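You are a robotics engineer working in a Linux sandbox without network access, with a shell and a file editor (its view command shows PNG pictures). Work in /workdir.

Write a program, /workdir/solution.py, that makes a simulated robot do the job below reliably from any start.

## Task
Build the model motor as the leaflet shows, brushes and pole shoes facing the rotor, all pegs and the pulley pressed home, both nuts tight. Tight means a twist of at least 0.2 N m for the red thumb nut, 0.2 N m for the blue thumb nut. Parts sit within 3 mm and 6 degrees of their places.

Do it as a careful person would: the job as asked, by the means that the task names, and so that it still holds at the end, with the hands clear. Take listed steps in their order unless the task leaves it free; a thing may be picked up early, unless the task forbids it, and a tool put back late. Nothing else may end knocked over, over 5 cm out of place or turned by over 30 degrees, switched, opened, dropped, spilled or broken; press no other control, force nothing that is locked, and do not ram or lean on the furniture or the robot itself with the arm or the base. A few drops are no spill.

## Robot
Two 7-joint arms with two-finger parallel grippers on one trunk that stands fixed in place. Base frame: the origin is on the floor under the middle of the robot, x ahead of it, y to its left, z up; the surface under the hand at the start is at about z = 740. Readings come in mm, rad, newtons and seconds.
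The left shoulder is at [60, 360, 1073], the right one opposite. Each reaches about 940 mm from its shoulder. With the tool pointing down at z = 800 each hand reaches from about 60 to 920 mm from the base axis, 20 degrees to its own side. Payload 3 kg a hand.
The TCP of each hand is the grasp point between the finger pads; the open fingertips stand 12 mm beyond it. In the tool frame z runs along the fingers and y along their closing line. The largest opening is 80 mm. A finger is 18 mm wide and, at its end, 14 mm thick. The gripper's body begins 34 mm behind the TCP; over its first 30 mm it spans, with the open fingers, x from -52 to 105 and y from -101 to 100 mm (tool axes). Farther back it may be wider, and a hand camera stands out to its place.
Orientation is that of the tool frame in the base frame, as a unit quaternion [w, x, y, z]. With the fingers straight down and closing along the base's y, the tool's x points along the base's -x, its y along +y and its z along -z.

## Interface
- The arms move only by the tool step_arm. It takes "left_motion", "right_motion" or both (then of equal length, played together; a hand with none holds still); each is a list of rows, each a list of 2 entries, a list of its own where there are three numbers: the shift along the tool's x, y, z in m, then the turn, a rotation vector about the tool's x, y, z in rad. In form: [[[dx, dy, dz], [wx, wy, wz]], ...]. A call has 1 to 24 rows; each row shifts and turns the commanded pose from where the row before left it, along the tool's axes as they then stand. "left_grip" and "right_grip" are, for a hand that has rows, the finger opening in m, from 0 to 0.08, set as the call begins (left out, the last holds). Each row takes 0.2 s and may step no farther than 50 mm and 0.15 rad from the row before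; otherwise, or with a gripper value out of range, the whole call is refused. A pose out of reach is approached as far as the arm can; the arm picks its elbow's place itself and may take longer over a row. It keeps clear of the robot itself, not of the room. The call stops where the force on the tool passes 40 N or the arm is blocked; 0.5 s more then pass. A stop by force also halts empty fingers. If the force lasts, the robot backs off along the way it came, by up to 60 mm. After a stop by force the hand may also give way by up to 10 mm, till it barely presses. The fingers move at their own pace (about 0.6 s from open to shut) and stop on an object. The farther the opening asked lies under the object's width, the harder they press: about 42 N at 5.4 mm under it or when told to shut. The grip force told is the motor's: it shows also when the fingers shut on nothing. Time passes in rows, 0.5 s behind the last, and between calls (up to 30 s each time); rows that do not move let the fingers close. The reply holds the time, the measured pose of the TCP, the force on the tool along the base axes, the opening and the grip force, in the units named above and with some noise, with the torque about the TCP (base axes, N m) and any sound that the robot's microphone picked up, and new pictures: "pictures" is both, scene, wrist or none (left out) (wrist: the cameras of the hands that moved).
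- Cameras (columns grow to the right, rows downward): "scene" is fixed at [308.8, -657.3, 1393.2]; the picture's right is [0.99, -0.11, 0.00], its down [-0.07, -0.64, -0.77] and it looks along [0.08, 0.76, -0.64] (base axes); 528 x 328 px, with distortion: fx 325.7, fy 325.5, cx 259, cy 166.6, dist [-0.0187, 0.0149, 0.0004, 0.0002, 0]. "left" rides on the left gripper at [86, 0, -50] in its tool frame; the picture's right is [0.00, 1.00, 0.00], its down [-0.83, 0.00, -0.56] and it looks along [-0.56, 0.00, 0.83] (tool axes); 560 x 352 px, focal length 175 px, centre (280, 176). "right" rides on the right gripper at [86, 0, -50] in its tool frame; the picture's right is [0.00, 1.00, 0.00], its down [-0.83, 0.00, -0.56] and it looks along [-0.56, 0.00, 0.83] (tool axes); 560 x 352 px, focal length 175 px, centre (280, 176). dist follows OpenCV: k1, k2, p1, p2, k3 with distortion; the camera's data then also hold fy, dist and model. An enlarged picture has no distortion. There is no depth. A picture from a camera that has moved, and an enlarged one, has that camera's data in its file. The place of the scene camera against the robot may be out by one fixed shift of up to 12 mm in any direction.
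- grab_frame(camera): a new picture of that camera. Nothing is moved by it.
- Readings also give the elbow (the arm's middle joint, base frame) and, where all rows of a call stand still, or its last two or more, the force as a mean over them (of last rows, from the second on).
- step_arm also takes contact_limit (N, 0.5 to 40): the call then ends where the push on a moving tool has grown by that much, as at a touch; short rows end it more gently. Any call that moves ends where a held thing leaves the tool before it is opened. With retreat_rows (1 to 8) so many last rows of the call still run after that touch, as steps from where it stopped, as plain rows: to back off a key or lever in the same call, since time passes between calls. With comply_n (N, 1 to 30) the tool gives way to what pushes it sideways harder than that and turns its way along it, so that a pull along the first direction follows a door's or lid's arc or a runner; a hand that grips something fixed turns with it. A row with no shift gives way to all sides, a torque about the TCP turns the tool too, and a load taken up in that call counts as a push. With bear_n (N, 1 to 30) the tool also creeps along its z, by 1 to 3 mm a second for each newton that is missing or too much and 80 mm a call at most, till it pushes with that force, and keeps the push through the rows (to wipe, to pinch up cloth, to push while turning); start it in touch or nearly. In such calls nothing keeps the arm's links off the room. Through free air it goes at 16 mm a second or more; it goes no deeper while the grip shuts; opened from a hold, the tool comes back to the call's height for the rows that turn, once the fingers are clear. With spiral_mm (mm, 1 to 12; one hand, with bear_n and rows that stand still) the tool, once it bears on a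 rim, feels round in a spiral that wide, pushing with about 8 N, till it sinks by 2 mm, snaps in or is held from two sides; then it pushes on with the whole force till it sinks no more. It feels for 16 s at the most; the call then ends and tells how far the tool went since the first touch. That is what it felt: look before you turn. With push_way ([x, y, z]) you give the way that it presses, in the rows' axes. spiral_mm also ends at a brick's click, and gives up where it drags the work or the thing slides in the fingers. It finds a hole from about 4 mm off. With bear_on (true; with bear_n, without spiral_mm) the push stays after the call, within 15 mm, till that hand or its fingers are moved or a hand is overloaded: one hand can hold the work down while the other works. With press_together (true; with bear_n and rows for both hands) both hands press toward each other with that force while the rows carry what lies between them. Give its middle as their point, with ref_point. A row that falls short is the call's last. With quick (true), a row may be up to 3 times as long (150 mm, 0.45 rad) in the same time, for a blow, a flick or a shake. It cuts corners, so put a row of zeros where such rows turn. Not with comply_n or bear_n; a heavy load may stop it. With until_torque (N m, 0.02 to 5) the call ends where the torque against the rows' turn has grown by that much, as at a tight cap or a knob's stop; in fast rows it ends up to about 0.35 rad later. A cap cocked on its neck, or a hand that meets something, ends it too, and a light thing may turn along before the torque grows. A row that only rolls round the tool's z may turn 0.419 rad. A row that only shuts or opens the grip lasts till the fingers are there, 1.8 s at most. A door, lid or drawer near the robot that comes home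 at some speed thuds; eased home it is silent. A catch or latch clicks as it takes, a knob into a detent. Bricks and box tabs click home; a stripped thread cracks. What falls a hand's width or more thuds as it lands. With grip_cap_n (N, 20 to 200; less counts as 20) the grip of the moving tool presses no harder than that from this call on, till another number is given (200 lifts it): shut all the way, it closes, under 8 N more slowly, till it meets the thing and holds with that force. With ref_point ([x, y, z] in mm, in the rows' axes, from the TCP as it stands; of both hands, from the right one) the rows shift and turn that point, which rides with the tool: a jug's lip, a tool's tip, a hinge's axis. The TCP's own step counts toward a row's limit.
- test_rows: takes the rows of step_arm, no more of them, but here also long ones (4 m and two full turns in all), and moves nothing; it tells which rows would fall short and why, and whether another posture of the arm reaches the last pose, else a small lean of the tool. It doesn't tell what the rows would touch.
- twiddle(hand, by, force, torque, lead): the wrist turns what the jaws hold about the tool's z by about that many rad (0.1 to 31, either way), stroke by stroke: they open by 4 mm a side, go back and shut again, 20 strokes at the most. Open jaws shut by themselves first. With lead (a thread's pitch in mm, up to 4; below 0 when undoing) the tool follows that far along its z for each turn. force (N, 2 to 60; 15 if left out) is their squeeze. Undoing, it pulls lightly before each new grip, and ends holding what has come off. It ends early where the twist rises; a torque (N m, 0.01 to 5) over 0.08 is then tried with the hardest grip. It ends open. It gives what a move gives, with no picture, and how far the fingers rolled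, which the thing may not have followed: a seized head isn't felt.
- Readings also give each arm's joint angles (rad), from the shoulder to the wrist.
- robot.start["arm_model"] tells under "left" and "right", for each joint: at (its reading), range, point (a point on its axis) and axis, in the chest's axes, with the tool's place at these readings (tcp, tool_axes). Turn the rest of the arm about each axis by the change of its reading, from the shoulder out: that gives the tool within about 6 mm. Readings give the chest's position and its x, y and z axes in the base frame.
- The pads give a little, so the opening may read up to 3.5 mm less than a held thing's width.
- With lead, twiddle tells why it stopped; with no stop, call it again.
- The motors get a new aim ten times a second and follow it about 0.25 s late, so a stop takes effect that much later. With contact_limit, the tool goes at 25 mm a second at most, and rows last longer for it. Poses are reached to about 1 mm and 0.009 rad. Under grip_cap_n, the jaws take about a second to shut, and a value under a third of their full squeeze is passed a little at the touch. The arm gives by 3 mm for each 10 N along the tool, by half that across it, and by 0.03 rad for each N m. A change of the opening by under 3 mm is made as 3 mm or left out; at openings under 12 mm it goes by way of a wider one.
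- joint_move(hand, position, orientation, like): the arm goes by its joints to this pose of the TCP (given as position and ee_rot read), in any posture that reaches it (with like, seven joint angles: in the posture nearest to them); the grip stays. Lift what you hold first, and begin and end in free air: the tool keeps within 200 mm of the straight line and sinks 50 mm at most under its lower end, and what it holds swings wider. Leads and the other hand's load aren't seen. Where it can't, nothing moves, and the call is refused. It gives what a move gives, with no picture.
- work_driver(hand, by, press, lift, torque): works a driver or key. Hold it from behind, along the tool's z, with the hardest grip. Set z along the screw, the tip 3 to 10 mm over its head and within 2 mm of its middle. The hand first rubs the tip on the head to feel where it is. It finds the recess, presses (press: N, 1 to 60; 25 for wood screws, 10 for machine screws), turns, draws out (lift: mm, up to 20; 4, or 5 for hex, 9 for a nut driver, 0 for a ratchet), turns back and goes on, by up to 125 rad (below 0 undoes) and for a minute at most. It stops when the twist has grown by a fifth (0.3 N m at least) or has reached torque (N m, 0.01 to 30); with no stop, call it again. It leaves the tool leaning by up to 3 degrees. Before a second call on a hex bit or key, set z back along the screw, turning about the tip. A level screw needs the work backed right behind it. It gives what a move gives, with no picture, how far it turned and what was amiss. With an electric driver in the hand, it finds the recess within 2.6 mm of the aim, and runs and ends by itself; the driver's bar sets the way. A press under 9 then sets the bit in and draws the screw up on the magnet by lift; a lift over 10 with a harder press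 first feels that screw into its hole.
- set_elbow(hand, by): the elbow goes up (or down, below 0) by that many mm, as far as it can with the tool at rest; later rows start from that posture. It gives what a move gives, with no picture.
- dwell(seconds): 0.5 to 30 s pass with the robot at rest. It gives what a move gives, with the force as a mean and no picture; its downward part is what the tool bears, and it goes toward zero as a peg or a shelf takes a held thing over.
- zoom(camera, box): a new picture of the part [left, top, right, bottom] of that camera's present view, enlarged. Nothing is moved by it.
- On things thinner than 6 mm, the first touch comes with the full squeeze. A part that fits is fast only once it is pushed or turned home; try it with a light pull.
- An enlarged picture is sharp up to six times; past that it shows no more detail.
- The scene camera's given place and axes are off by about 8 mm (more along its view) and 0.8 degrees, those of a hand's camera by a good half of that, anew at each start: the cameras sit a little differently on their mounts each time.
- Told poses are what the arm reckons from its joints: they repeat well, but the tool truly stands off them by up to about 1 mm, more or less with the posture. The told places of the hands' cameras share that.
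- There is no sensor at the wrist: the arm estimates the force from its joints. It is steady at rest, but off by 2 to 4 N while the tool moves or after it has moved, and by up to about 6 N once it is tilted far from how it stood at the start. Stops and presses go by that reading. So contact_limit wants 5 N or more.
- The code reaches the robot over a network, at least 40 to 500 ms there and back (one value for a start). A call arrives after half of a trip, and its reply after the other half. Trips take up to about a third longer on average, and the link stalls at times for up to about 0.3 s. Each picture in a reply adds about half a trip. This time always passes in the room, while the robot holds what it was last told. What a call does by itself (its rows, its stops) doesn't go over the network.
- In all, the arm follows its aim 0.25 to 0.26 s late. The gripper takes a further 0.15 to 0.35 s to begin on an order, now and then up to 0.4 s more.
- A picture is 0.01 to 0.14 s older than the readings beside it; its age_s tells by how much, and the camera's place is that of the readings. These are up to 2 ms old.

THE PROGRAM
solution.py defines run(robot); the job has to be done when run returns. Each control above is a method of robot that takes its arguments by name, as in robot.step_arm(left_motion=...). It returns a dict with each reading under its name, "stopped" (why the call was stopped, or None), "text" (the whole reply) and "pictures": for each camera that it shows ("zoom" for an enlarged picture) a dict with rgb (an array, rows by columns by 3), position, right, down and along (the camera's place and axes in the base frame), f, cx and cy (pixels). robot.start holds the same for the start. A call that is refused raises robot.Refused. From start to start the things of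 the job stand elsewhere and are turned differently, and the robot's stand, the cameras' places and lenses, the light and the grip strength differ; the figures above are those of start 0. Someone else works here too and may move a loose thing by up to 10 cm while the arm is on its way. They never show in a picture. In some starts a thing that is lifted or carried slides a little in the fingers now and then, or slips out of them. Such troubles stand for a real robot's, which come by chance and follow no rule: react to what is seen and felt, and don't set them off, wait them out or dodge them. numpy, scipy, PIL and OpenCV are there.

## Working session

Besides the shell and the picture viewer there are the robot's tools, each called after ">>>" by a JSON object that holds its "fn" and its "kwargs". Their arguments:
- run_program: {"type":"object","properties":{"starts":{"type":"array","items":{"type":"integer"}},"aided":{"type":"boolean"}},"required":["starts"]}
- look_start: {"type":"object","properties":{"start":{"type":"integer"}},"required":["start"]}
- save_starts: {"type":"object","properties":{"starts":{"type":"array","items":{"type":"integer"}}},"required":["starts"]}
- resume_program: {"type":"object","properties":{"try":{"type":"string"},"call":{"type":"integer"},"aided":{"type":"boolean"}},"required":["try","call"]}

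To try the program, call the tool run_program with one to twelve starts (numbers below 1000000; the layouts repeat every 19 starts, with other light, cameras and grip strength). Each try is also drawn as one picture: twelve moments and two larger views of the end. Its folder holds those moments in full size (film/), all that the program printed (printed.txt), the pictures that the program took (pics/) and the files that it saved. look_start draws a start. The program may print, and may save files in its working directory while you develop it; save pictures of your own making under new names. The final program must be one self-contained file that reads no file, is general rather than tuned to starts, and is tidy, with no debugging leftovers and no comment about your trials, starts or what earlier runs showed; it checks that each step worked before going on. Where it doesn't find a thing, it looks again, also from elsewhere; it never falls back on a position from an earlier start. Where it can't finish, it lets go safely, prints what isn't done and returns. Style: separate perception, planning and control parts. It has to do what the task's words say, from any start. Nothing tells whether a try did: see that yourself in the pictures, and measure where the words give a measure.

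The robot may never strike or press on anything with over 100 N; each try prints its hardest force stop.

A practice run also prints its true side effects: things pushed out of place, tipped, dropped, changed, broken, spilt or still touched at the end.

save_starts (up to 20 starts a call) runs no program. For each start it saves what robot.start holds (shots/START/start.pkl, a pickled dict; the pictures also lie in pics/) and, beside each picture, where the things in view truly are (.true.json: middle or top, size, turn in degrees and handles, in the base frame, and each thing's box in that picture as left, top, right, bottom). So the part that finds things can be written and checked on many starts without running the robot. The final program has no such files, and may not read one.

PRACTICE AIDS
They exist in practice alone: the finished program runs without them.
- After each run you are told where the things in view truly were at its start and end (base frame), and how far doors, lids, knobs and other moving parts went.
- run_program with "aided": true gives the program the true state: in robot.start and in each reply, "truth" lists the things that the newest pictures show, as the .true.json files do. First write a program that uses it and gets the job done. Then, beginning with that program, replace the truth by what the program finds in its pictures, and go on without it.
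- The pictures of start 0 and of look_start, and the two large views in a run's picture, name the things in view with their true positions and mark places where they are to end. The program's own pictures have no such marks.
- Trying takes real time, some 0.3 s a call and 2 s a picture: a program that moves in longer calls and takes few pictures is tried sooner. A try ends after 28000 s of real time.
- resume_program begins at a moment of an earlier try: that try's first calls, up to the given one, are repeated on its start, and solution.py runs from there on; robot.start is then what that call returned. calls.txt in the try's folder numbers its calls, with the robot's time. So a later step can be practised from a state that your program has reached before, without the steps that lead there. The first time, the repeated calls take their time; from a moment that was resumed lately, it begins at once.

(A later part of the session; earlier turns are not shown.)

```bash
cd /workdir; cat src/i_lookout.py
```

```text
# ======================================================================================
# Perception with the arms: surveys of the table and close looks
# ======================================================================================

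SURVEY_HEIGHT = TABLE + 380
SURVEY_SPOTS = [(660, 480), (430, 480), (430, 160), (660, 160)]
BASE_AREA = ((300, 750), (-400, 400))
LEAFLET_AREA = ((520, 950), (-400, 400))
DOUBTFUL = 0.3
RISEN = 1.4
OVER_MOTOR = 260.0


def looking_at(point, distance, yaw, tilt=0.0):
    """The tool pose whose camera has a point in the middle of its picture."""
    attitude = turn("z", yaw) @ turn("y", tilt) @ DOWN
    camera = attitude @ NOMINAL_MOUNT
    return pose(point - distance * camera[:3, 2] - camera[:3, 3]) @ attitude


def looking_down_from(eye):
    """The tool pose for a wide view of the table under a point."""
    attitude = turn("y", 21) @ DOWN
    return pose(eye - carry(attitude, NOMINAL_MOUNT[:3, 3])) @ attitude


class Lookout:
    """Keeps the scene true to what the hand cameras show."""

    def __init__(self, scene, mover):
        self.scene, self.mover, self.planner = scene, mover, mover.planner
        self.rounds = 0

    def panoramas_from(self, arm, eyes):
        """Wide views from those of the points that the arm gets to, if need be drawn in towards its shoulder."""
        views = []
        for eye in eyes:
            inward = unit((arm.kinematics.points[0] - eye) * (1, 1, 0))
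            if self.mover.visit(arm, [looking_down_from(eye + step * inward) for step in (0, 40, 80, 130, -50)]):
                views.append(arm.panorama())
        return views

    def panoramas(self):
        """Views of the whole table, as (arm, view); every round takes them from other places."""
        offset = np.array([(0, 0, 0), (-35, -70, -30), (25, 60, 0), (-60, 30, -50)][self.rounds % 4])
        self.rounds += 1
        taken = []
        for side in ("left", "right"):
            arm = self.mover.take_turn(side)
            eyes = [offset + (x, SIGN[side] * y, SURVEY_HEIGHT) for x, y in SURVEY_SPOTS]
            taken += [(arm, view) for view in self.panoramas_from(arm, eyes)]
        return taken

    def first_survey(self):
        """Finds the leaflet and the base, measures the cameras on the base, and finds everything else."""
        scene, mistaken = self.scene, []
        for _ in range(3):
            taken = self.panoramas()
            views = [view for _, view in taken]
            self.find_leaflet(views)
            belief, frame = max((find(scene.base, [view], BASE_AREA, scene.bodies() + mistaken) for view in views), key=first)
            if belief < 0.15:
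                continue
            scene.base.frame = frame
            if not self.calibrate(self.mover.arms["left"], taken):
                mistaken = [] if mistaken else [scene.base.body]
            elif self.calibrate(self.mover.arms["right"], taken):
                self.find_leaflet(views)
                return self.search(views, self.job_area())
            scene.base.frame = None
        raise Trouble("the base was not found")

    def job_area(self):
        x, y, _ = self.scene.base.middle if self.scene.base.frame is not None else self.scene.base.last_seen
        return (x - 290, x + 280), (y - 520, y + 520)

    def find_leaflet(self, views):
        foot = Thing("leaflet", leaflet_foot_shape(), [(Z, 5.2)], [np.eye(4)])
        foot.headings = (-40, 40)
        finds = [find(foot, [view], LEAFLET_AREA, []) for view in views if view.camera[0, 3] > 550]
        frames = [fit_pose(foot.shape, views, frame @ shift(y=k * LEAFLET_PANEL), (4, 4, 0.1, 0.1, 0.1, 1))
                  for belief, frame in sorted(finds, key=first)[-3:] if belief > 0.1 for k in range(-2, 3)]
        if frames:
            frame = max(frames, key=lambda place: edge_support(foot.shape, views, place, (), 1.2)[0])
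            self.scene.fixtures = [Thing("leaflet", leaflet_shape(), [], [], frame)]

    def calibrate(self, arm, taken):
        """Measures how the camera sits on the hand from several views of the base. True if they agree."""
        base = self.scene.base
        self.mover.take_turn(arm.side)
        views = []
        for yaw, tilt, distance in ((0, 0, 330), (0, 34, 220), (-90, 0, 180), (0, 0, 150), (45, 0, 180)):
            if self.mover.visit(arm, [looking_at(base.frame[:3, 3], distance, SIGN[arm.side] * yaw * (1 + share) / 2,
                                                 share * tilt) for share in (1, 0.7, 0.4, 0)]):
                half = arm.picture_size / 2 / min(6, distance / 75)
                views.append(arm.picture([*(arm.picture_size / 2 - half), *(arm.picture_size / 2 + half)]))
        if len(views) < 3:
            return False
        wide = [view for by, view in taken if by is arm]
        onto_base, fits = views_onto(base.middle, wide), []
        for offset in itertools.product((0, 12, -12), repeat=2):
            fits += [fit_mount(base.shape, views, onto_base, shift(*offset) @ base.frame @ other, arm.mount)
                     for other in BASE_LOOK_ALIKES]
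            support, mount, frame = max(fits, key=first)
            if support > 0.7:
                break
        if support < SURE:
            return False
        arm.mount, base.frame = mount, frame
        for view in wide:
            view.camera = view.tool @ mount
        return True

    def held(self):
        return [arm.load.part for arm in self.mover.arms.values() if arm.load]

    def search(self, views, area):
        """Looks for the things whose places are not known, the large ones first; unsure finds get a closer look."""
        scene = self.scene
        if scene.base.frame is None:
            self.search_motor(views, area)
        parts = sorted((part for part in scene.parts if not part.mounted), key=lambda part: -part.shape.radius)

        def missing(things):
            return [thing for thing in things if thing.frame is None]

        def over_motor():
            return [part for part in missing(parts) if part.last_seen is not None and scene.base.frame is not None
                    and np.linalg.norm((part.last_seen - scene.base.middle)[:2]) < OVER_MOTOR]

        for part in over_motor():
            belief, frame = find_on_seat(part, scene.seat_of(part), views, scene.bodies())
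            if belief > DOUBTFUL + 0.1:
                part.frame = self.confirm(part, frame, on_seat=True)
        for thing in missing(scene.holders + parts):
            belief, frame = find(thing, views, area, scene.bodies())
            if belief > SURE:
                self.accept(thing, frame)
        for thing in missing(scene.holders + parts):
            self.try_out(thing, functools.partial(find, thing, views, area, scene.bodies()))
        for part in over_motor():
            self.try_out(part, functools.partial(find_aloft, part, views, scene.base.middle, scene.bodies()))

    def try_out(self, thing, finder):
        """Takes closer looks at the two likeliest poses that a finder gives."""
        mistaken = []
        while thing.frame is None and len(mistaken) < 2:
            belief, frame = finder(mistaken)
            if belief < DOUBTFUL:
                return
            mistaken.append(frame)
            frame = self.confirm(thing, frame)
            if frame is not None:
                self.accept(thing, frame)

    def confirm(self, thing, frame, on_seat=False):
        """Looks at a supposed find from two sides; gives its better pose, or None if it is not there."""
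        shape, others, views = thing.shape, self.scene.bodies(thing), []
        middle = carry(frame, shape.middle)
        arm = self.mover.free_arm(middle)
        for yaw in (-35, 35):
            if self.mover.visit(arm, [looking_at(middle, distance + shape.radius, yaw * share, tilt)
                                      for distance in (150, 210) for share in (1, 0.5) for tilt in (15, 0)]):
                views.append(arm.picture_of(carry(frame, shape.corners), 15))
        if not views:
            return None
        frame = fit_pose(shape, views, frame, (3, 3, 3, 5, 5, 5), (4, 3, 2, 1.2, 0.8), others)
        sound = edge_support(shape, views, frame, others)[0] > 0.45 and (on_seat or overlap(shape, frame, others) < 4)
        return out_of_table(shape, frame) if sound else None

    def reconsider(self, part):
        """Takes a fresh look at a part's surroundings, and a close one at the part."""
        self.look_around(part.middle)
        frame = None if part.frame is None else self.confirm(part, part.frame)
        if frame is not None:
            part.frame = frame

    def search_motor(self, views, area):
        scene = self.scene
        belief, frame = find(scene.motor(), views, area, [thing.body for thing in scene.things(*scene.mounted())])
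        if belief > DOUBTFUL:
            scene.move_base(frame)

    def accept(self, thing, frame):
        """Notes a find; the rotor and the pulley come on rests of their own."""
        thing.frame = frame
        rests = {"rotor": rotor_rest_shape, "pulley": pulley_rest_shape}
        if thing.name in rests and abs(thing.corners[:, 2].min() - TABLE - thing.rests[0][1]) < 2.5 and abs(frame[2, 0]) < 0.2:
            name = f"{thing.name} rest"
            others = [fixture for fixture in self.scene.fixtures if fixture.name != name]
            level = frame_from(frame[:3, 3], np.cross(UP, frame[:3, 0]), UP)
            self.scene.fixtures = others + [Thing(name, rests[thing.name](), [], [], level)]

    def review(self, views):
        """Refits what the views show well, and forgets the places of things that have gone from there."""
        scene = self.scene
        for thing in [scene.motor(), *scene.holders, *scene.loose(*self.held())]:
            is_motor = thing.name == "motor"
            seeing = views_onto(thing.middle, views) if thing.frame is not None else []
            others = scene.bodies(*([scene.base, *scene.mounted()] if is_motor else [thing]))
            if not seeing or edge_support(thing.shape, seeing, thing.frame, others)[1] < 1.5 * min(thing.shape.radius, 50):
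                continue
            spread = (2, 2, 0.2, 0.2, 0.2, 2) if thing.lies_at_rest() else (2, 2, 2, 3, 3, 3)
            frame = fit_pose(thing.shape, seeing, thing.frame, spread, (3, 2, 1.2), others)
            if edge_support(thing.shape, seeing, frame, others, 1.2)[0] < 0.4:
                (scene.forget_motor if is_motor else thing.forget)()
            elif is_motor:
                scene.move_base(frame)
            else:
                thing.frame = out_of_table(thing.shape, frame)

    def look_around(self, point):
        """Takes a fresh look at the surroundings of a point."""
        arm = self.mover.free_arm(point)
        x, y = np.clip(point[0], 400, 640), SIGN[arm.side] * max(SIGN[arm.side] * point[1], -130)
        views = self.panoramas_from(arm, [np.array([x + dx, y + dy, SURVEY_HEIGHT - 40])
                                          for dx, dy in ((-25, 90), (25, -90))])
        if not views:
            return
        self.review(views)
        self.search(views, area_around(point, 200))

    def look_everywhere(self):
        views = [view for _, view in self.panoramas()]
        self.review(views)
        self.search(views, self.job_area())

    def locate(self, thing):
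        """Makes sure that the places of a thing and of the motor are known."""
        both = thing, self.scene.base
        for sought in both:
            if sought.frame is None and sought.last_seen is not None:
                self.look_around(sought.last_seen)
            if sought.frame is None:
                self.look_everywhere()
        for sought in both:
            if sought.frame is None:
                raise Trouble(f"the {sought.name} was not found")

    def close_look(self, arm, part, views, spread=None):
        """Adds a close picture of a part to the views and refits it. True if the part is where it was thought."""
        views.append(arm.picture_of(part.corners))
        if spread is None:
            spread = (2, 2, 0.4, 0.5, 0.5, 3) if part.lies_at_rest() else (2, 2, 2, 4, 4, 4)
        others = self.scene.bodies(part)
        frame = fit_pose(part.shape, views, part.frame, spread, others=others)
        if edge_support(part.shape, views[-1:], frame, others)[0] < DOUBTFUL:
            return False
        part.frame = frame
        return True

    def check_load(self, arm):
        """Measures how a part sits in the jaws. True if that is not as it was thought."""
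        load, part = arm.load, arm.load.part
        in_tool = inverse(load.grasp.tool)
        pivot = carry(in_tool, load.grasp.contact)
        others = self.scene.bodies(part)

        def fitted(play, start=(0, 0, 0)):
            return fit_in_jaws(part.shape, view, others, in_tool, pivot, play, start)

        view = arm.picture_of(part.corners, 5)
        (support, found), (freely, slid) = fitted((0.3, 0.7)), fitted((3, 6))
        if max(support, freely) < 0.5:
            view = arm.picture_of(part.corners, 25)
            (support, found), (freely, slid) = fitted((0.3, 0.7)), fitted((3, 6))
            for angles in ((0, -10, 10, -20, 20), range(30, 340, 15)):
                starts = itertools.product((-6, 0, 6), (-6, 0, 6, 12), angles if max(support, freely) < 0.5 else ())
                freely, slid = max([(freely, slid)] + [fitted((3, 6), start) for start in starts], key=first)
        load.in_doubt = max(support, freely) < 0.33
        distance, angle = gap(pose(-pivot) @ slid @ inverse(found) @ pose(pivot), np.eye(4))
        has_slid = freely > 1.15 * support + 0.02 and (distance > 1.2 or angle > 1.5)
        in_tool = slid if has_slid else found
        reversed_ = part.name == "pulley" and not bore_is_as_thought(view, view.tool @ in_tool)
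        tool = inverse(in_tool @ turn("z", 180 * reversed_))
        if not load.in_doubt:
            load.grasp = Grasp(tool, load.grasp.width, carry(tool, pivot), load.grasp.cost)
            part.frame = arm.tool @ inverse(tool)
        return has_slid or reversed_ or load.in_doubt

    def refit_motor(self, views):
        """Fits the motor to close views; more widely, and to the last alone, if it has been shoved. True if it fits."""
        scene = self.scene
        motor, others = scene.motor(), scene.bodies(scene.base, *scene.mounted())

        def fitted(some, start, spread, reaches):
            level = frame_from((*start[:2, 3], TABLE + BASE_HEIGHT), start[:3, 1] * (1, 1, 0), UP)
            frame = fit_pose(motor.shape, some, level, spread, reaches, others)
            return edge_support(motor.shape, views[-1:], frame, others)[0], frame

        support, frame = fitted(views, motor.frame, (1.5, 1.5, 0.4, 0.1, 0.1, 0.5), (2.5, 2, 1.2, 0.8, 0.6))
        if support < 0.5:
            shoved = max((fitted(views[-1:], motor.frame @ shift(*offset), (4, 4, 0.4, 0.1, 0.1, 2), (4, 3, 2, 1.2, 0.8))
                          for offset in ((0, 0), (-5, 0), (5, 0), (-10, 0), (0, -5), (0, 5))), key=first)
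            support, frame = shoved if shoved[0] > support + 0.1 else (support, frame)
        if support > DOUBTFUL:
            scene.move_base(frame)
        return support > DOUBTFUL

    def check_motor(self, arm, part, views):
        """Adds a picture of a part's seat to the views and refits the motor. True if it is about where it was thought."""
        seat = carry(self.scene.seat_of(part), part.shape.corners)
        views.append(arm.picture_of(seat[seat[:, 2] < seat[:, 2].min() + 35], 40))
        return self.refit_motor(views)

    def measure_seating(self, arm, part):
        """How far a part that was let go stands proud of its seat, or None if it is not there."""
        scene = self.scene
        view = arm.picture_of(part.corners, 16)
        if not self.refit_motor([view, arm.picture_of(scene.base.corners)]):
            return None
        seat, others = scene.seat_of(part), scene.bodies(part)

        def standing(out):
            return seat @ pose(-out * part.way)

        def fitted(out, play):
            def in_camera(values, _):
                return inverse(view.camera) @ standing(out + values[0]) @ pose(values[1:])

            values = align(part.shape, [view], in_camera, (2, play, play, play), (2, 1.2, 0.8, 0.6), others)
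            frame = standing(out + values[0]) @ pose(values[1:])
            return edge_support(part.shape, [view], frame, others)[0], out + values[0]

        for play in (0.15, 0.8):
            support, proud = max(fitted(out, play) for out in np.arange(0, part.travel + 2, 2.5))
            if support > DOUBTFUL:
                part.frame = standing(proud)
                return proud
        return None

    def inspect(self, part, yaws=(0, 80, -80, 160)):
        """Goes to measure a part's seating, from one side after another till it is seen there."""
        for yaw in yaws:
            middle = carry(self.scene.seat_of(part), part.shape.middle)
            arm = self.mover.free_arm(middle)
            if self.mover.visit(arm, [looking_at(middle, distance + part.shape.radius, yaw) for distance in (130, 160, 190)]):
                proud = self.measure_seating(arm, part)
                if proud is not None:
                    return proud
        return None

    def is_flush(self, part):
        """Whether a part is down on its seat. From two opposite sides, its sideways play cancels out."""
        readings = [self.inspect(part, (yaw, yaw / 2, 0)) for yaw in (80, -80)]
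        return None not in readings and np.mean(readings) < RISEN

    def check_seating(self, arm, part):
        """As measure_seating, but looks again from elsewhere before it gives None."""
        proud = self.measure_seating(arm, part)
        if proud is not None:
            return proud
        self.look_around(self.scene.base.middle)
        self.locate(self.scene.base)
        return self.inspect(part)
```

```bash
cd /workdir; cat src/g_arm.py src/h_mover.py
```

```text
# ======================================================================================
# Control: one arm, its gripper and its camera
# ======================================================================================

STILL = [[0.0, 0.0, 0.0], [0.0, 0.0, 0.0]]


class Trouble(Exception):
    """Something did not go as planned; the step in hand is to be tried afresh."""


class Refusal(Trouble):
    """The arm has declined a move, and has not moved."""


class Displaced(Trouble):
    """The motor has to be looked for again."""


@dataclass
class Load:
    """A part in the jaws, the grasp as last measured, and the width at which they closed on it."""
    part: Part
    grasp: Grasp
    width: float
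    in_doubt: bool = False


class Arm:
    """Moves one arm and keeps its latest readings."""

    def __init__(self, robot, side):
        self.robot, self.side = robot, side
        chest = pose(robot.start["chest position"], np.array(robot.start["chest axes"]).T)
        self.kinematics = Kinematics(robot.start["arm_model"][side], chest)
        self.picture_size = np.array(robot.start["pictures"][side]["rgb"].shape[1::-1], float)
        self.focal = robot.start["pictures"][side]["f"]
        self.mount = NOMINAL_MOUNT
        self.other = None
        self.load = None
        self.settled = False
        self.read(robot.start)
        self.aim = self.tool

    def read(self, reply):
        w, x, y, z = reply[f"{self.side}_ee_rot"]
        self.tool = pose(reply[f"{self.side}_position"], Rotation.from_quat([x, y, z, w]).as_matrix())
        self.joints = np.array(reply[f"{self.side}_joint angles"])
        self.force = np.array(reply[f"{self.side}_contact_force"])
        self.moment = np.array(reply[f"{self.side}_moment"])
        self.width = reply[f"{self.side}_gripper_width"]
        if self.load:
            self.load.part.frame = self.tool @ inverse(self.load.grasp.tool)

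    def call(self, control, **arguments):
        try:
            reply = getattr(self.robot, control)(**arguments)
        except self.robot.Refused as refusal:
            raise Refusal(f"the {self.side} arm refused a move: {refusal}") from None
        for arm in (self, self.other):
            arm.read(reply)
        if self.load and "snap" in reply["text"]:
            self.load.part.fast = True
        self.settled = control == "dwell"
        if reply["stopped"]:
            self.aim = self.tool
        return reply

    def check_grip(self):
        if self.load and self.width < min(self.load.width - 5, 6):
            part, self.load = self.load.part, None
            part.forget()
            raise Trouble(f"the {part.name} has slipped out of the {self.side} hand")

    def settle(self):
        """Comes to rest in free air; further moves are reckoned from where the tool then is."""
        if not self.settled:
            self.call("dwell", seconds=0.5)
            self.aim = self.tool
            self.check_grip()

    def play(self, rows, opening=None, **options):
        """Plays rows in as many calls as they need, up to the first stop."""
        if opening is not None:
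            options[f"{self.side}_grip"] = float(np.clip(opening, 0, 80)) / 1000
        for first in range(0, len(rows), 24):
            reply = self.call("step_arm", **{f"{self.side}_motion": rows[first:first + 24]}, **options)
            if reply["stopped"]:
                break
        return reply

    def glide(self, *targets, stride=40.0, opening=None, **options):
        """Straight moves through the targets, stride mm a row. Returns the reply."""
        rows, here, passed = [], self.aim, [self.aim]
        for target in targets:
            distance, angle = gap(here, target)
            count = int(max(distance / stride, np.radians(angle) / 0.13)) + 1
            path = [between(here, target, k / count) for k in range(count + 1)]
            for a, b in zip(path, path[1:]):
                step = inverse(a) @ b
                rows.append([(step[:3, 3] / 1000).tolist(), vector_of(step[:3, :3]).tolist()])
            passed += [between(here, target, share) for share in np.linspace(0, 1, int(distance * 4) + 2)
                       if "contact_limit" in options]
            here = target
        self.aim = here
        reply = self.play(rows, opening, **options)
        if reply["stopped"] and "row's line" in reply["stopped"]:
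            self.aim = min(passed, key=lambda place: gap(place, self.tool)[0])
        elif "bear_n" in options:
            self.aim = self.tool
        self.check_grip()
        return reply

    def own_way(self, way):
        """A direction of the base frame in the tool's axes."""
        return (way @ self.tool[:3, :3]).tolist()

    def bear(self, way, force, rows=3, **options):
        """Presses along a direction of the base frame for some still rows."""
        reply = self.play([STILL] * rows, bear_n=force, push_way=self.own_way(way), **options)
        self.aim = self.tool
        self.check_grip()
        return reply

    def swing(self, target, joints):
        """A move by the joints, through free air."""
        x, y, z, w = Rotation.from_matrix(target[:3, :3]).as_quat()
        reply = self.call("joint_move", hand=self.side, position=target[:3, 3].tolist(),
                          orientation=[w, x, y, z], like=[float(q) for q in joints])
        self.aim = self.tool if reply["stopped"] else target
        self.check_grip()
        return reply

    def set_opening(self, opening, **options):
        return self.play([STILL], opening, **options)

    def enlarge(self, box_):
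        self.settle()
        return self.robot.zoom(camera=self.side, box=[float(v) for v in box_])["pictures"]["zoom"]

    def viewpoint(self, picture):
        """The tool's pose, the camera's mount and what hides things, for a picture just taken."""
        axes = Rotation.from_matrix(np.column_stack([picture["right"], picture["down"], picture["along"]]))
        tool = pose(self.tool[:3, 3], axes.as_matrix() @ NOMINAL_MOUNT[:3, :3].T)
        hiders = [(hand_shape(round(self.width), False), tool), (hand_shape(round(self.other.width)), self.other.tool)]
        return tool, self.mount, hiders

    def picture(self, box_):
        """An enlarged picture of a part of the camera's view, as a View."""
        picture = self.enlarge(box_)
        return View(picture, *self.viewpoint(picture))

    def panorama(self):
        """Four enlarged pictures, brought to one exposure and joined."""
        self.settle()
        wide = self.robot.grab_frame(camera=self.side)["pictures"][self.side]["rgb"]
        pictures, tiles = [], []
        for corner in ((0.5, 0), (1.5, 0), (0.5, 1), (1.5, 1)):
            box_ = np.array([corner, np.add(corner, 1)]) * self.picture_size / 3
            (left, top), (right, bottom) = np.rint(box_).astype(int)
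            pictures.append(self.enlarge(box_.ravel()))
            gain = wide[top:bottom, left:right].mean() / pictures[-1]["rgb"].mean()
            tiles.append(np.clip(pictures[-1]["rgb"] * gain, 0, 255).astype(np.uint8))
        whole = {**pictures[0], "rgb": np.vstack([np.hstack(tiles[:2]), np.hstack(tiles[2:])])}
        return Panorama(whole, white_of(wide), *self.viewpoint(whole))

    def picture_of(self, points, margin=6.0):
        """The closest picture that takes in the points with margin mm around them."""
        seen = carry(inverse(self.tool @ self.mount), points)
        depth = np.maximum(seen[:, 2:], 20.0)
        pixels, slack = seen[:, :2] / depth * self.focal + self.picture_size / 2, margin * self.focal / depth
        low, high = (pixels - slack).min(axis=0), (pixels + slack).max(axis=0)
        size = self.picture_size * np.clip(((high - low) / self.picture_size).max(), 1 / 6, 1)
        corner = np.clip((low + high - size) / 2, 0, self.picture_size - size)
        return self.picture([*corner, *(corner + size)])


# ======================================================================================
# Control: moving both arms about the table
# ======================================================================================

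DOWN = turn("y", 180)
SIGN = {"left": 1, "right": -1}
SHORT_LEG = 0.35


class Mover:
    """Takes either arm from place to place, over the things on the table and past the other arm."""

    def __init__(self, robot, scene):
        self.scene = scene
        left, right = Arm(robot, "left"), Arm(robot, "right")
        left.other, right.other = right, left
        self.arms = {"left": left, "right": right}
        self.planner = Planner(scene, {side: arm.kinematics for side, arm in self.arms.items()})

    def surroundings(self, arm):
        """Points on all that the arm's hand and its load must keep off."""
        things = self.scene.things(arm.load and arm.load.part)
        other_hand = carry(arm.other.tool, hand_shape(round(arm.other.width)).cloud)
        return np.vstack([other_hand] + [thing.cloud[::3] for thing in things])

    def route(self, arm, target, joints=None, headroom=0):
        """The planner's way to a pose, or None. joints is a posture near the one wanted."""
        goal = arm.kinematics.solve(target, joints) if joints is not None else None
        if goal is None:
            goal = arm.kinematics.posture(target)
        if goal is None:
            return None
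        load = (arm.load.part, arm.load.grasp) if arm.load else ()
        return self.planner.way(arm.side, arm.joints, target, goal, self.planner.boxes(arm.width, *load),
                                self.surroundings(arm), headroom)

    def follow(self, arm, legs, insist):
        """Goes through the postures by the joints; False if the arm has taken up others on the way.

        A leg that the arm declines is cut in two. With insist, a short one is then made as a wary straight move.
        """
        while legs:
            tool = arm.kinematics.forward(legs[0])[0]
            try:
                self.expect_free(arm, arm.swing(tool, legs[0]))
            except Refusal:
                if np.abs(legs[0] - arm.joints).max() > SHORT_LEG:
                    legs = [(arm.joints + legs[0]) / 2, *legs]
                    continue
                if not insist:
                    raise
                self.expect_free(arm, arm.glide(tool, stride=10, contact_limit=12))
            if len(legs) > 1 and np.abs(legs[0] - arm.joints).max() > SHORT_LEG:
                return False
            legs = legs[1:]
        return True

    def get_over(self, arm, target, joints, headroom, insist):
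        """Brings the tool to a place over a pose. As the arm picks its elbow's place, every rise calls for a new plan."""
        for _ in range(7):
            way = self.route(arm, target, joints, headroom)
            if way is None:
                break
            rise, legs = way
            if rise:
                self.expect_free(arm, arm.glide(shift(z=rise) @ arm.aim, stride=25))
            elif self.follow(arm, legs, insist):
                return
        raise Refusal("no way")

    def travel(self, arm, target, joints=None, opening=None):
        """Brings the tool to a pose: up, across and down; higher up if the arm declines."""
        for headroom, insist in ((0, False), (50, False), (0, True)):
            with contextlib.suppress(Refusal):
                self.get_over(arm, target, joints, headroom, insist)
                if opening is not None or gap(arm.aim, target)[0] > 1:
                    self.expect_free(arm, arm.glide(target, stride=20, opening=opening))
                return
        self.planner.shun(arm.side, target)
        raise Refusal(f"the {arm.side} arm has no free way")

    def visit(self, arm, targets):
        """Goes to the first of the poses that lies in free air and can be reached. False if there is none."""
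        for target in targets:
            if self.planner.in_free_air(target, self.planner.boxes(arm.width), self.surroundings(arm)) \
                    and self.route(arm, target):
                with contextlib.suppress(Refusal):
                    self.travel(arm, target)
                    return True
        return False

    @staticmethod
    def expect_free(arm, reply):
        if reply["stopped"]:
            arm.settle()
            raise Trouble(f"the {arm.side} arm was stopped on its way")

    def park(self, arm):
        """Takes an arm to its own side, out of the other's way."""
        if SIGN[arm.side] * arm.tool[1, 3] > 600 and not arm.load and arm.tool[2, 3] > TABLE + 220:
            return
        if arm.load:
            self.travel(arm, pose((450, SIGN[arm.side] * 380, TABLE + 150), arm.tool[:3, :3]), arm.joints)
        else:
            self.travel(arm, shift(450, SIGN[arm.side] * 640, TABLE + 270) @ DOWN)

    def take_turn(self, side):
        """The arm of that side, with the other one parked."""
        self.park(self.arms[side].other)
        return self.arms[side]

    def free_arm(self, point):
        """The arm that is to look at a point: an empty one, and of those the nearer."""
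        return self.take_turn(min(self.arms, key=lambda side: (bool(self.arms[side].load), -SIGN[side] * point[1])))
```

```bash
cd /workdir; sed -n 1,340p src/f_planner.py
```

```text
BODY_MARGIN = 4.0
LIMB_RADIUS = 70.0
TRUNK_RADIUS = 120.0
JAW_PLAY = 8.0
LEAST_ROOM = 0.8


@functools.lru_cache(maxsize=None)
def hand_boxes(opening):
    """Middles and half sizes of the hand's boxes; the six of the fingers come first."""
    ranges = np.vstack([finger_boxes(opening), np.add(HAND_BODY, (-BODY_MARGIN, BODY_MARGIN) * 3)]).reshape(-1, 3, 2)
    return ranges.mean(axis=2), np.diff(ranges, axis=2)[..., 0] / 2


def room_for(boxes, tool, points, enough=8.0):
    """The least distance from boxes in the tool's frame to the points, up to enough."""
    middles, halves = boxes
    local = (points - tool[:3, 3]) @ tool[:3, :3]
    local = local[local[:, 2] < (middles + halves)[:, 2].max() + enough]
    local = local[np.all(np.abs(local[:, :2]) < (np.abs(middles) + halves)[:, :2].max(axis=0) + enough, axis=1)]
    outside = np.maximum(np.abs(local[:, None] - middles) - halves, 0)
    return np.sqrt(np.einsum("nbd,nbd->nb", outside, outside).min(initial=enough ** 2))


def room_along(boxes, tools, points):
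    room = np.inf
    for tool in tools:
        room = min(room, room_for(boxes, tool, points))
        if room < LEAST_ROOM:
            break
    return room


def lowest_points(boxes, tool):
    middles, halves = boxes
    return tool[2, 3] + middles @ tool[2, :3] - halves @ np.abs(tool[2, :3])


def clears_table(tool, opening):
    heights = lowest_points(hand_boxes(opening), tool) - TABLE
    return heights[:6].min() > 0 and heights[6:].min() > 12


def hands_apart(one, others):
    """How far apart at least the two hands are, for one grasp and several others on the same part."""
    (middles, halves), relative = hand_boxes(one.opening), inverse(one.tool) @ np.array([g.tool for g in others])
    other_middles, other_halves = np.array([hand_boxes(g.opening) for g in others]).transpose(1, 0, 2, 3)
    rotations = relative[:, :3, :3]
    offsets = (other_middles @ rotations.transpose(0, 2, 1) + relative[:, None, :3, 3])[:, None] - middles[:, None]
    along_one = np.abs(offsets) - halves[:, None] - (other_halves @ np.abs(rotations).transpose(0, 2, 1))[:, None]
    along_other = np.abs(offsets @ rotations[:, None]) - other_halves[:, None] - (halves @ np.abs(rotations))[:, :, None]
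    return np.maximum(along_one, along_other).max(axis=3).min(axis=(1, 2))


def tilt_of(tool):
    return np.degrees(np.arccos(np.clip(-tool[2, 2], -1, 1)))


def cramp(room):
    """The cost of having little room."""
    return 3.0 * max(1 - room / 6, 0) ** 2


@dataclass(eq=False)
class Grasp:
    """The tool's pose in a part's frame. Grasps of one family differ only by a twin of the part."""
    tool: np.ndarray
    width: float
    contact: np.ndarray
    cost: float = 0.0
    family: int = -1

    @property
    def opening(self):
        return round(self.width + JAW_PLAY)

    def moved(self, before=np.eye(4), back=0.0):
        return Grasp(before @ self.tool @ shift(z=-back), self.width, carry(before, self.contact), self.cost, self.family)


def kind_of(grasp, frame):
    """Searches are spread over these kinds of grasps, so that no one kind uses up their patience."""
    return grasp.width, round(tilt_of(frame @ grasp.tool) / 15)


@functools.lru_cache(maxsize=None)
def grasps_of(part):
    """One grasp of each family: the pads lie well on the part, and the rest of the hand keeps off it."""
    pad = np.array([(x, 0, z) for x in (-7, -3.5, 0, 3.5, 7) for z in (-5, -0.5, 4, 7.2, 10.5)])
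    shape, grasps = part.shape, []
    for point, axis, width in part.pinches:
        square = frame_from(point, axis, X if abs(axis[2]) > 0.9 else Z)
        for degrees, back in itertools.product(range(0, 360, 15), (0, 3.5, 7, 10.5)):
            tool = square @ turn("y", degrees) @ shift(z=-back)
            touching = np.all([shape.depth(carry(tool, pad + side * (width / 2 - 1.8) * Y)) < 0 for side in (-1, 1)], axis=0)
            if touching.sum() < 4 or pad[touching, 2].min() > 5:
                continue
            contact = pad[touching].mean(axis=0)
            cost = 2 * max(1 - touching.sum() / 16, 0) + np.linalg.norm(contact - (0, 0, 3)) / 10
            for flipped in (tool, tool @ turn("z", 180)):
                if room_along(hand_boxes(width + 3), (flipped, flipped @ shift(z=-15)), shape.cloud[::2]) > LEAST_ROOM:
                    grasps.append(Grasp(flipped, width, carry(tool, contact), cost, len(grasps)))
    return grasps


def most_upright(part, grasp, ups):
    """The attitudes of a held part with one of the axes up, those with the steepest tool first."""
    return sorted((upright(up) @ twin for up in ups for twin in part.twins), key=lambda turned: tilt_of(turned @ grasp.tool))


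def leanings(part, grasp):
    """(cost, attitude) from which a held part settles the way it usually lies, once it is let go."""
    attitude = most_upright(part, grasp, [part.rests[0][0]])[0]
    axis = unit(np.cross(UP, (attitude @ grasp.tool)[:3, 2]))
    return [((lean / 12) ** 2, pose(rotation=rotation_of(np.radians(lean) * axis)) @ attitude) for lean in (0, 10, 20, 30)]


def restings(part, grasp, attitudes):
    """(cost, pose) of a held part over the origin, as low as it and the hand allow, for each (cost, attitude)."""
    poses = []
    for cost, attitude in attitudes:
        middle, foot = carry(attitude, part.shape.middle), carry(attitude, part.shape.corners)[:, 2].min()
        hand = lowest_points(hand_boxes(grasp.opening), attitude @ grasp.tool).min() - 0.5
        resting = shift(-middle[0], -middle[1], -min(foot, hand)) @ attitude
        poses.append((cost + (tilt_of(resting @ grasp.tool) / 25) ** 2 + max(foot - hand, 0), resting))
    return poses


class Scene:
    """Where everything is believed to be. A thing whose place is not known has no frame."""

    def __init__(self):
        self.base = Thing("base", base_shape(), [(Z, 0)], [np.eye(4)])
        self.holders = [Thing("parts holder", holder_shape(), [(Z, 0)], HALF_TURN) for _ in range(2)]
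        self.parts = motor_parts()
        self.fixtures = []
        self.motor_shapes = {}

    def things(self, *without):
        things = [self.base, *self.holders, *self.fixtures, *self.parts]
        return [thing for thing in things if thing.frame is not None and thing not in without]

    def bodies(self, *without):
        return [thing.body for thing in self.things(*without)]

    def cloud(self, near, reach, without):
        """Points on the things that come within reach of a place."""
        points = np.vstack([np.empty((0, 3))] + [thing.cloud for thing in self.things(without)
                                                 if np.linalg.norm(thing.middle - near) < reach + thing.shape.radius])
        return points[(points[:, 2] > TABLE + 1) & (np.linalg.norm(points - near, axis=1) < reach)]

    def loose(self, *without):
        return [part for part in self.parts if not part.mounted and part.frame is not None and part not in without]

    def mounted(self):
        return [part for part in self.parts if part.mounted]

    def seat_of(self, part):
        return self.base.frame @ part.seat

    def motor(self):
        """The base with what is on it so far, as one thing; the edges of parts with play do not count."""
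        parts = tuple(self.mounted())
        if parts not in self.motor_shapes:
            self.motor_shapes[parts] = joined([(self.base.shape, np.eye(4), True)]
                                              + [(part.shape, part.seat, part.sits_firmly) for part in parts])
        return Thing("motor", self.motor_shapes[parts], self.base.rests, self.base.twins, self.base.frame)

    def standing_out(self, part):
        """How far a part that has entered its seat still stands out of it; None if it is elsewhere."""
        for twin in part.twins if part.frame is not None else ():
            off = inverse(self.seat_of(part)) @ part.frame @ twin
            out = -off[:3, 3] @ part.way
            if -3 < out < part.travel - part.bite + 1 and gap(off, pose(-out * part.way))[0] < 3.5 and gap(off, np.eye(4))[1] < 13:
                return out
        return None

    @contextlib.contextmanager
    def supposing(self, frames):
        """Puts things at other places (or nowhere) for the while."""
        before = {thing: thing.frame for thing in frames}
        try:
            for thing, frame in frames.items():
                thing.frame = frame
            yield
        finally:
            for thing, frame in before.items():
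                thing.frame = frame

    def forget_motor(self):
        for thing in [self.base, *self.mounted()]:
            thing.forget()

    def move_base(self, frame):
        self.base.frame = frame
        for part in self.mounted():
            part.frame = self.seat_of(part)


@dataclass
class Stop:
    """A grasp of one arm on a part at one place."""
    side: str
    grasp: Grasp
    frame: np.ndarray
    joints: np.ndarray
    cost: float

    @property
    def tool(self):
        return self.frame @ self.grasp.tool


def cheapest(candidates, complete, patience=25):
    """The best completion of (cost so far, ...) candidates; complete gives (added cost, result) or None."""
    best_cost, best = np.inf, None
    for count, (cost, *rest) in enumerate(sorted(candidates, key=first)):
        if cost > best_cost - 0.1 or count > (patience if best is not None else 8 * patience):
            break
        done = complete(*rest)
        if done is not None and cost + done[0] < best_cost:
            best_cost, best = cost + done[0], done[1]
    return best_cost, best


class Planner:
    """Chooses grasps, handovers, free spots and safe ways for the arms."""

    HANDOVER_COST = 4.0

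    def __init__(self, scene, kinematics):
        self.scene, self.kinematics = scene, kinematics
        self.postures = {}
        self.ground = np.empty((0, 2))
        self.shunned = []

    @staticmethod
    def other(side):
        return "left" if side == "right" else "right"

    def limb_is_clear(self, side, joints):
        limb = self.kinematics[side].limb(joints)
        rooms = [limb[:, 2].min() - TABLE - 60, np.linalg.norm(limb[:, :2], axis=1).min() - TRUNK_RADIUS]
        rooms += [thing.shape.depth(carry(inverse(thing.frame), limb)).min()
                  for thing in self.scene.fixtures if thing.corners[:, 2].max() > TABLE + 60]
        return min(rooms) > LIMB_RADIUS

    def posture(self, side, tool):
        """(strain, joints) of a sound posture that also lets the hand draw back and up, or None."""
        key = side, *np.round(tool[:3, 3] / 2), *np.round(tool[:3, :3].ravel(), 2)
        if key not in self.postures:
            kinematics, self.postures[key] = self.kinematics[side], None
            aways = tool @ shift(z=-85), shift(z=75) @ tool
            joints = kinematics.posture(tool) if all(map(kinematics.may_reach, (tool, *aways))) else None
            if joints is not None and self.limb_is_clear(side, joints):
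                drawn = [kinematics.solve(away, joints) for away in aways]
                if all(posture is not None for posture in drawn):
                    self.postures[key] = max(kinematics.strain(joints), 0.7 * max(map(kinematics.strain, drawn))), joints
        return self.postures[key]

    def shun(self, side, tool):
        """Notes a pose at which an arm had no success, so that further plans rather take others."""
        self.shunned.append((side, tool))

    def stop(self, side, grasp, frame):
        tool = frame @ grasp.tool
        posture = self.posture(side, tool)
        if posture is None or posture[0] > 6:
            return None
        failures = sum(by == side and np.all(np.less(gap(tool, place), (100, 20))) for by, place in self.shunned)
        return Stop(side, grasp, frame, posture[1], posture[0] + 4 * failures)

    def pick_options(self, part, skews=(0,)):
        """(cost, grasp, frame) for the ways of taking a part from where it lies.

        With a skew (degrees) the jaws come at it askance, and turn it to that frame as they shut.
        """
        options = []
        for twin, grasp, skew in itertools.product(part.twins, grasps_of(part), skews):
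            grasp, frame = grasp.moved(twin), part.frame
            if skew:
                frame = frame @ grasp.tool @ turn("x", skew) @ inverse(grasp.tool)
            tool = frame @ grasp.tool
            if tilt_of(tool) < 46 and clears_table(tool, grasp.opening):
                lever = np.linalg.norm(frame[:2, :3] @ (grasp.contact - part.shape.centre))
                options.append((grasp.cost + (tilt_of(tool) / 25) ** 2 + lever / 20 + abs(skew) / 4, grasp, frame))
        cloud = self.scene.cloud(part.middle, 250, part)
        roomy, counts = [], collections.Counter()
        for cost, grasp, frame in sorted(options, key=first):
            if counts[kind_of(grasp, frame)] < 70:
                room = room_along(hand_boxes(grasp.opening), [frame @ grasp.tool @ shift(z=-back)
                                                              for back in (0, 14, 35, 60, 85)], cloud)
                if room > LEAST_ROOM:
                    roomy.append((cost + cramp(room), grasp, frame))
                    counts[kind_of(grasp, frame)] += 1
        return roomy

    def bracing(self):
        """The Stop at which a hand holds the far post against the push on the pulley."""
        post = self.scene.parts[0]
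        side = "left" if self.scene.base.frame[1, 0] < 0 else "right"
        grasp = Grasp(frame_from((0, 0, 41), Y, -Z), 48, np.array([0.0, 0.0, 37.0]))
        return self.stop(side, grasp, self.scene.seat_of(post))

    def may_place(self, part, side):
        return not part.goes_on_sideways or side != self.bracing().side

    def around_seat(self, part):
        """Points on what the hand must keep off while it brings a part home."""
        cloud = self.scene.cloud(self.scene.seat_of(part)[:3, 3], 250, part)
        if part.goes_on_sideways:
            cloud = np.vstack([cloud, carry(self.bracing().tool, hand_shape(56).cloud)])
        return cloud

    def placing_cost(self, part, grasp, seat, cloud, held=False):
        """What it costs to bring a part home with this grasp, or None if the hand does not fit.

        A grasp that is only planned must leave more to spare than one that is already held.
        """
        tool, limit = seat @ grasp.tool, 48 if held else 36
        if tilt_of(tool) > (limit / 4 if part.fit == "screwed" else limit) or not clears_table(tool, grasp.opening):
            return None
        on_the_way = (tool, pose(-part.travel * seat[:3, :3] @ part.way) @ tool, tool @ shift(z=-15))
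        room = room_along(hand_boxes(grasp.opening - 2 * held), on_the_way, cloud)
        if room < LEAST_ROOM:
            return None
        lever = np.linalg.norm(np.cross(grasp.contact - part.shape.centre, part.way))
        eye = carry(inverse(self.scene.base.frame) @ tool, NOMINAL_MOUNT[:3, 3])
        unseen = part.seat[2, 3] == 0 and eye[1] * np.sign(part.seat[1, 3]) < 0
        return 1.5 * grasp.cost + (tilt_of(tool) / 18) ** 2 + lever / 10 + cramp(room) + 2 * unseen

    def place_options(self, part):
        """(cost, grasp, seat) for the ways of bringing a part home."""
        seat, cloud = self.scene.seat_of(part), self.around_seat(part)
        options = [(self.placing_cost(part, grasp.moved(twin), seat, cloud), grasp.moved(twin), seat)
                   for twin, grasp in itertools.product(part.twins, grasps_of(part))
                   if (seat @ twin @ grasp.tool)[2, 2] < -0.8]
        return [option for option in options if option[0] is not None]
```

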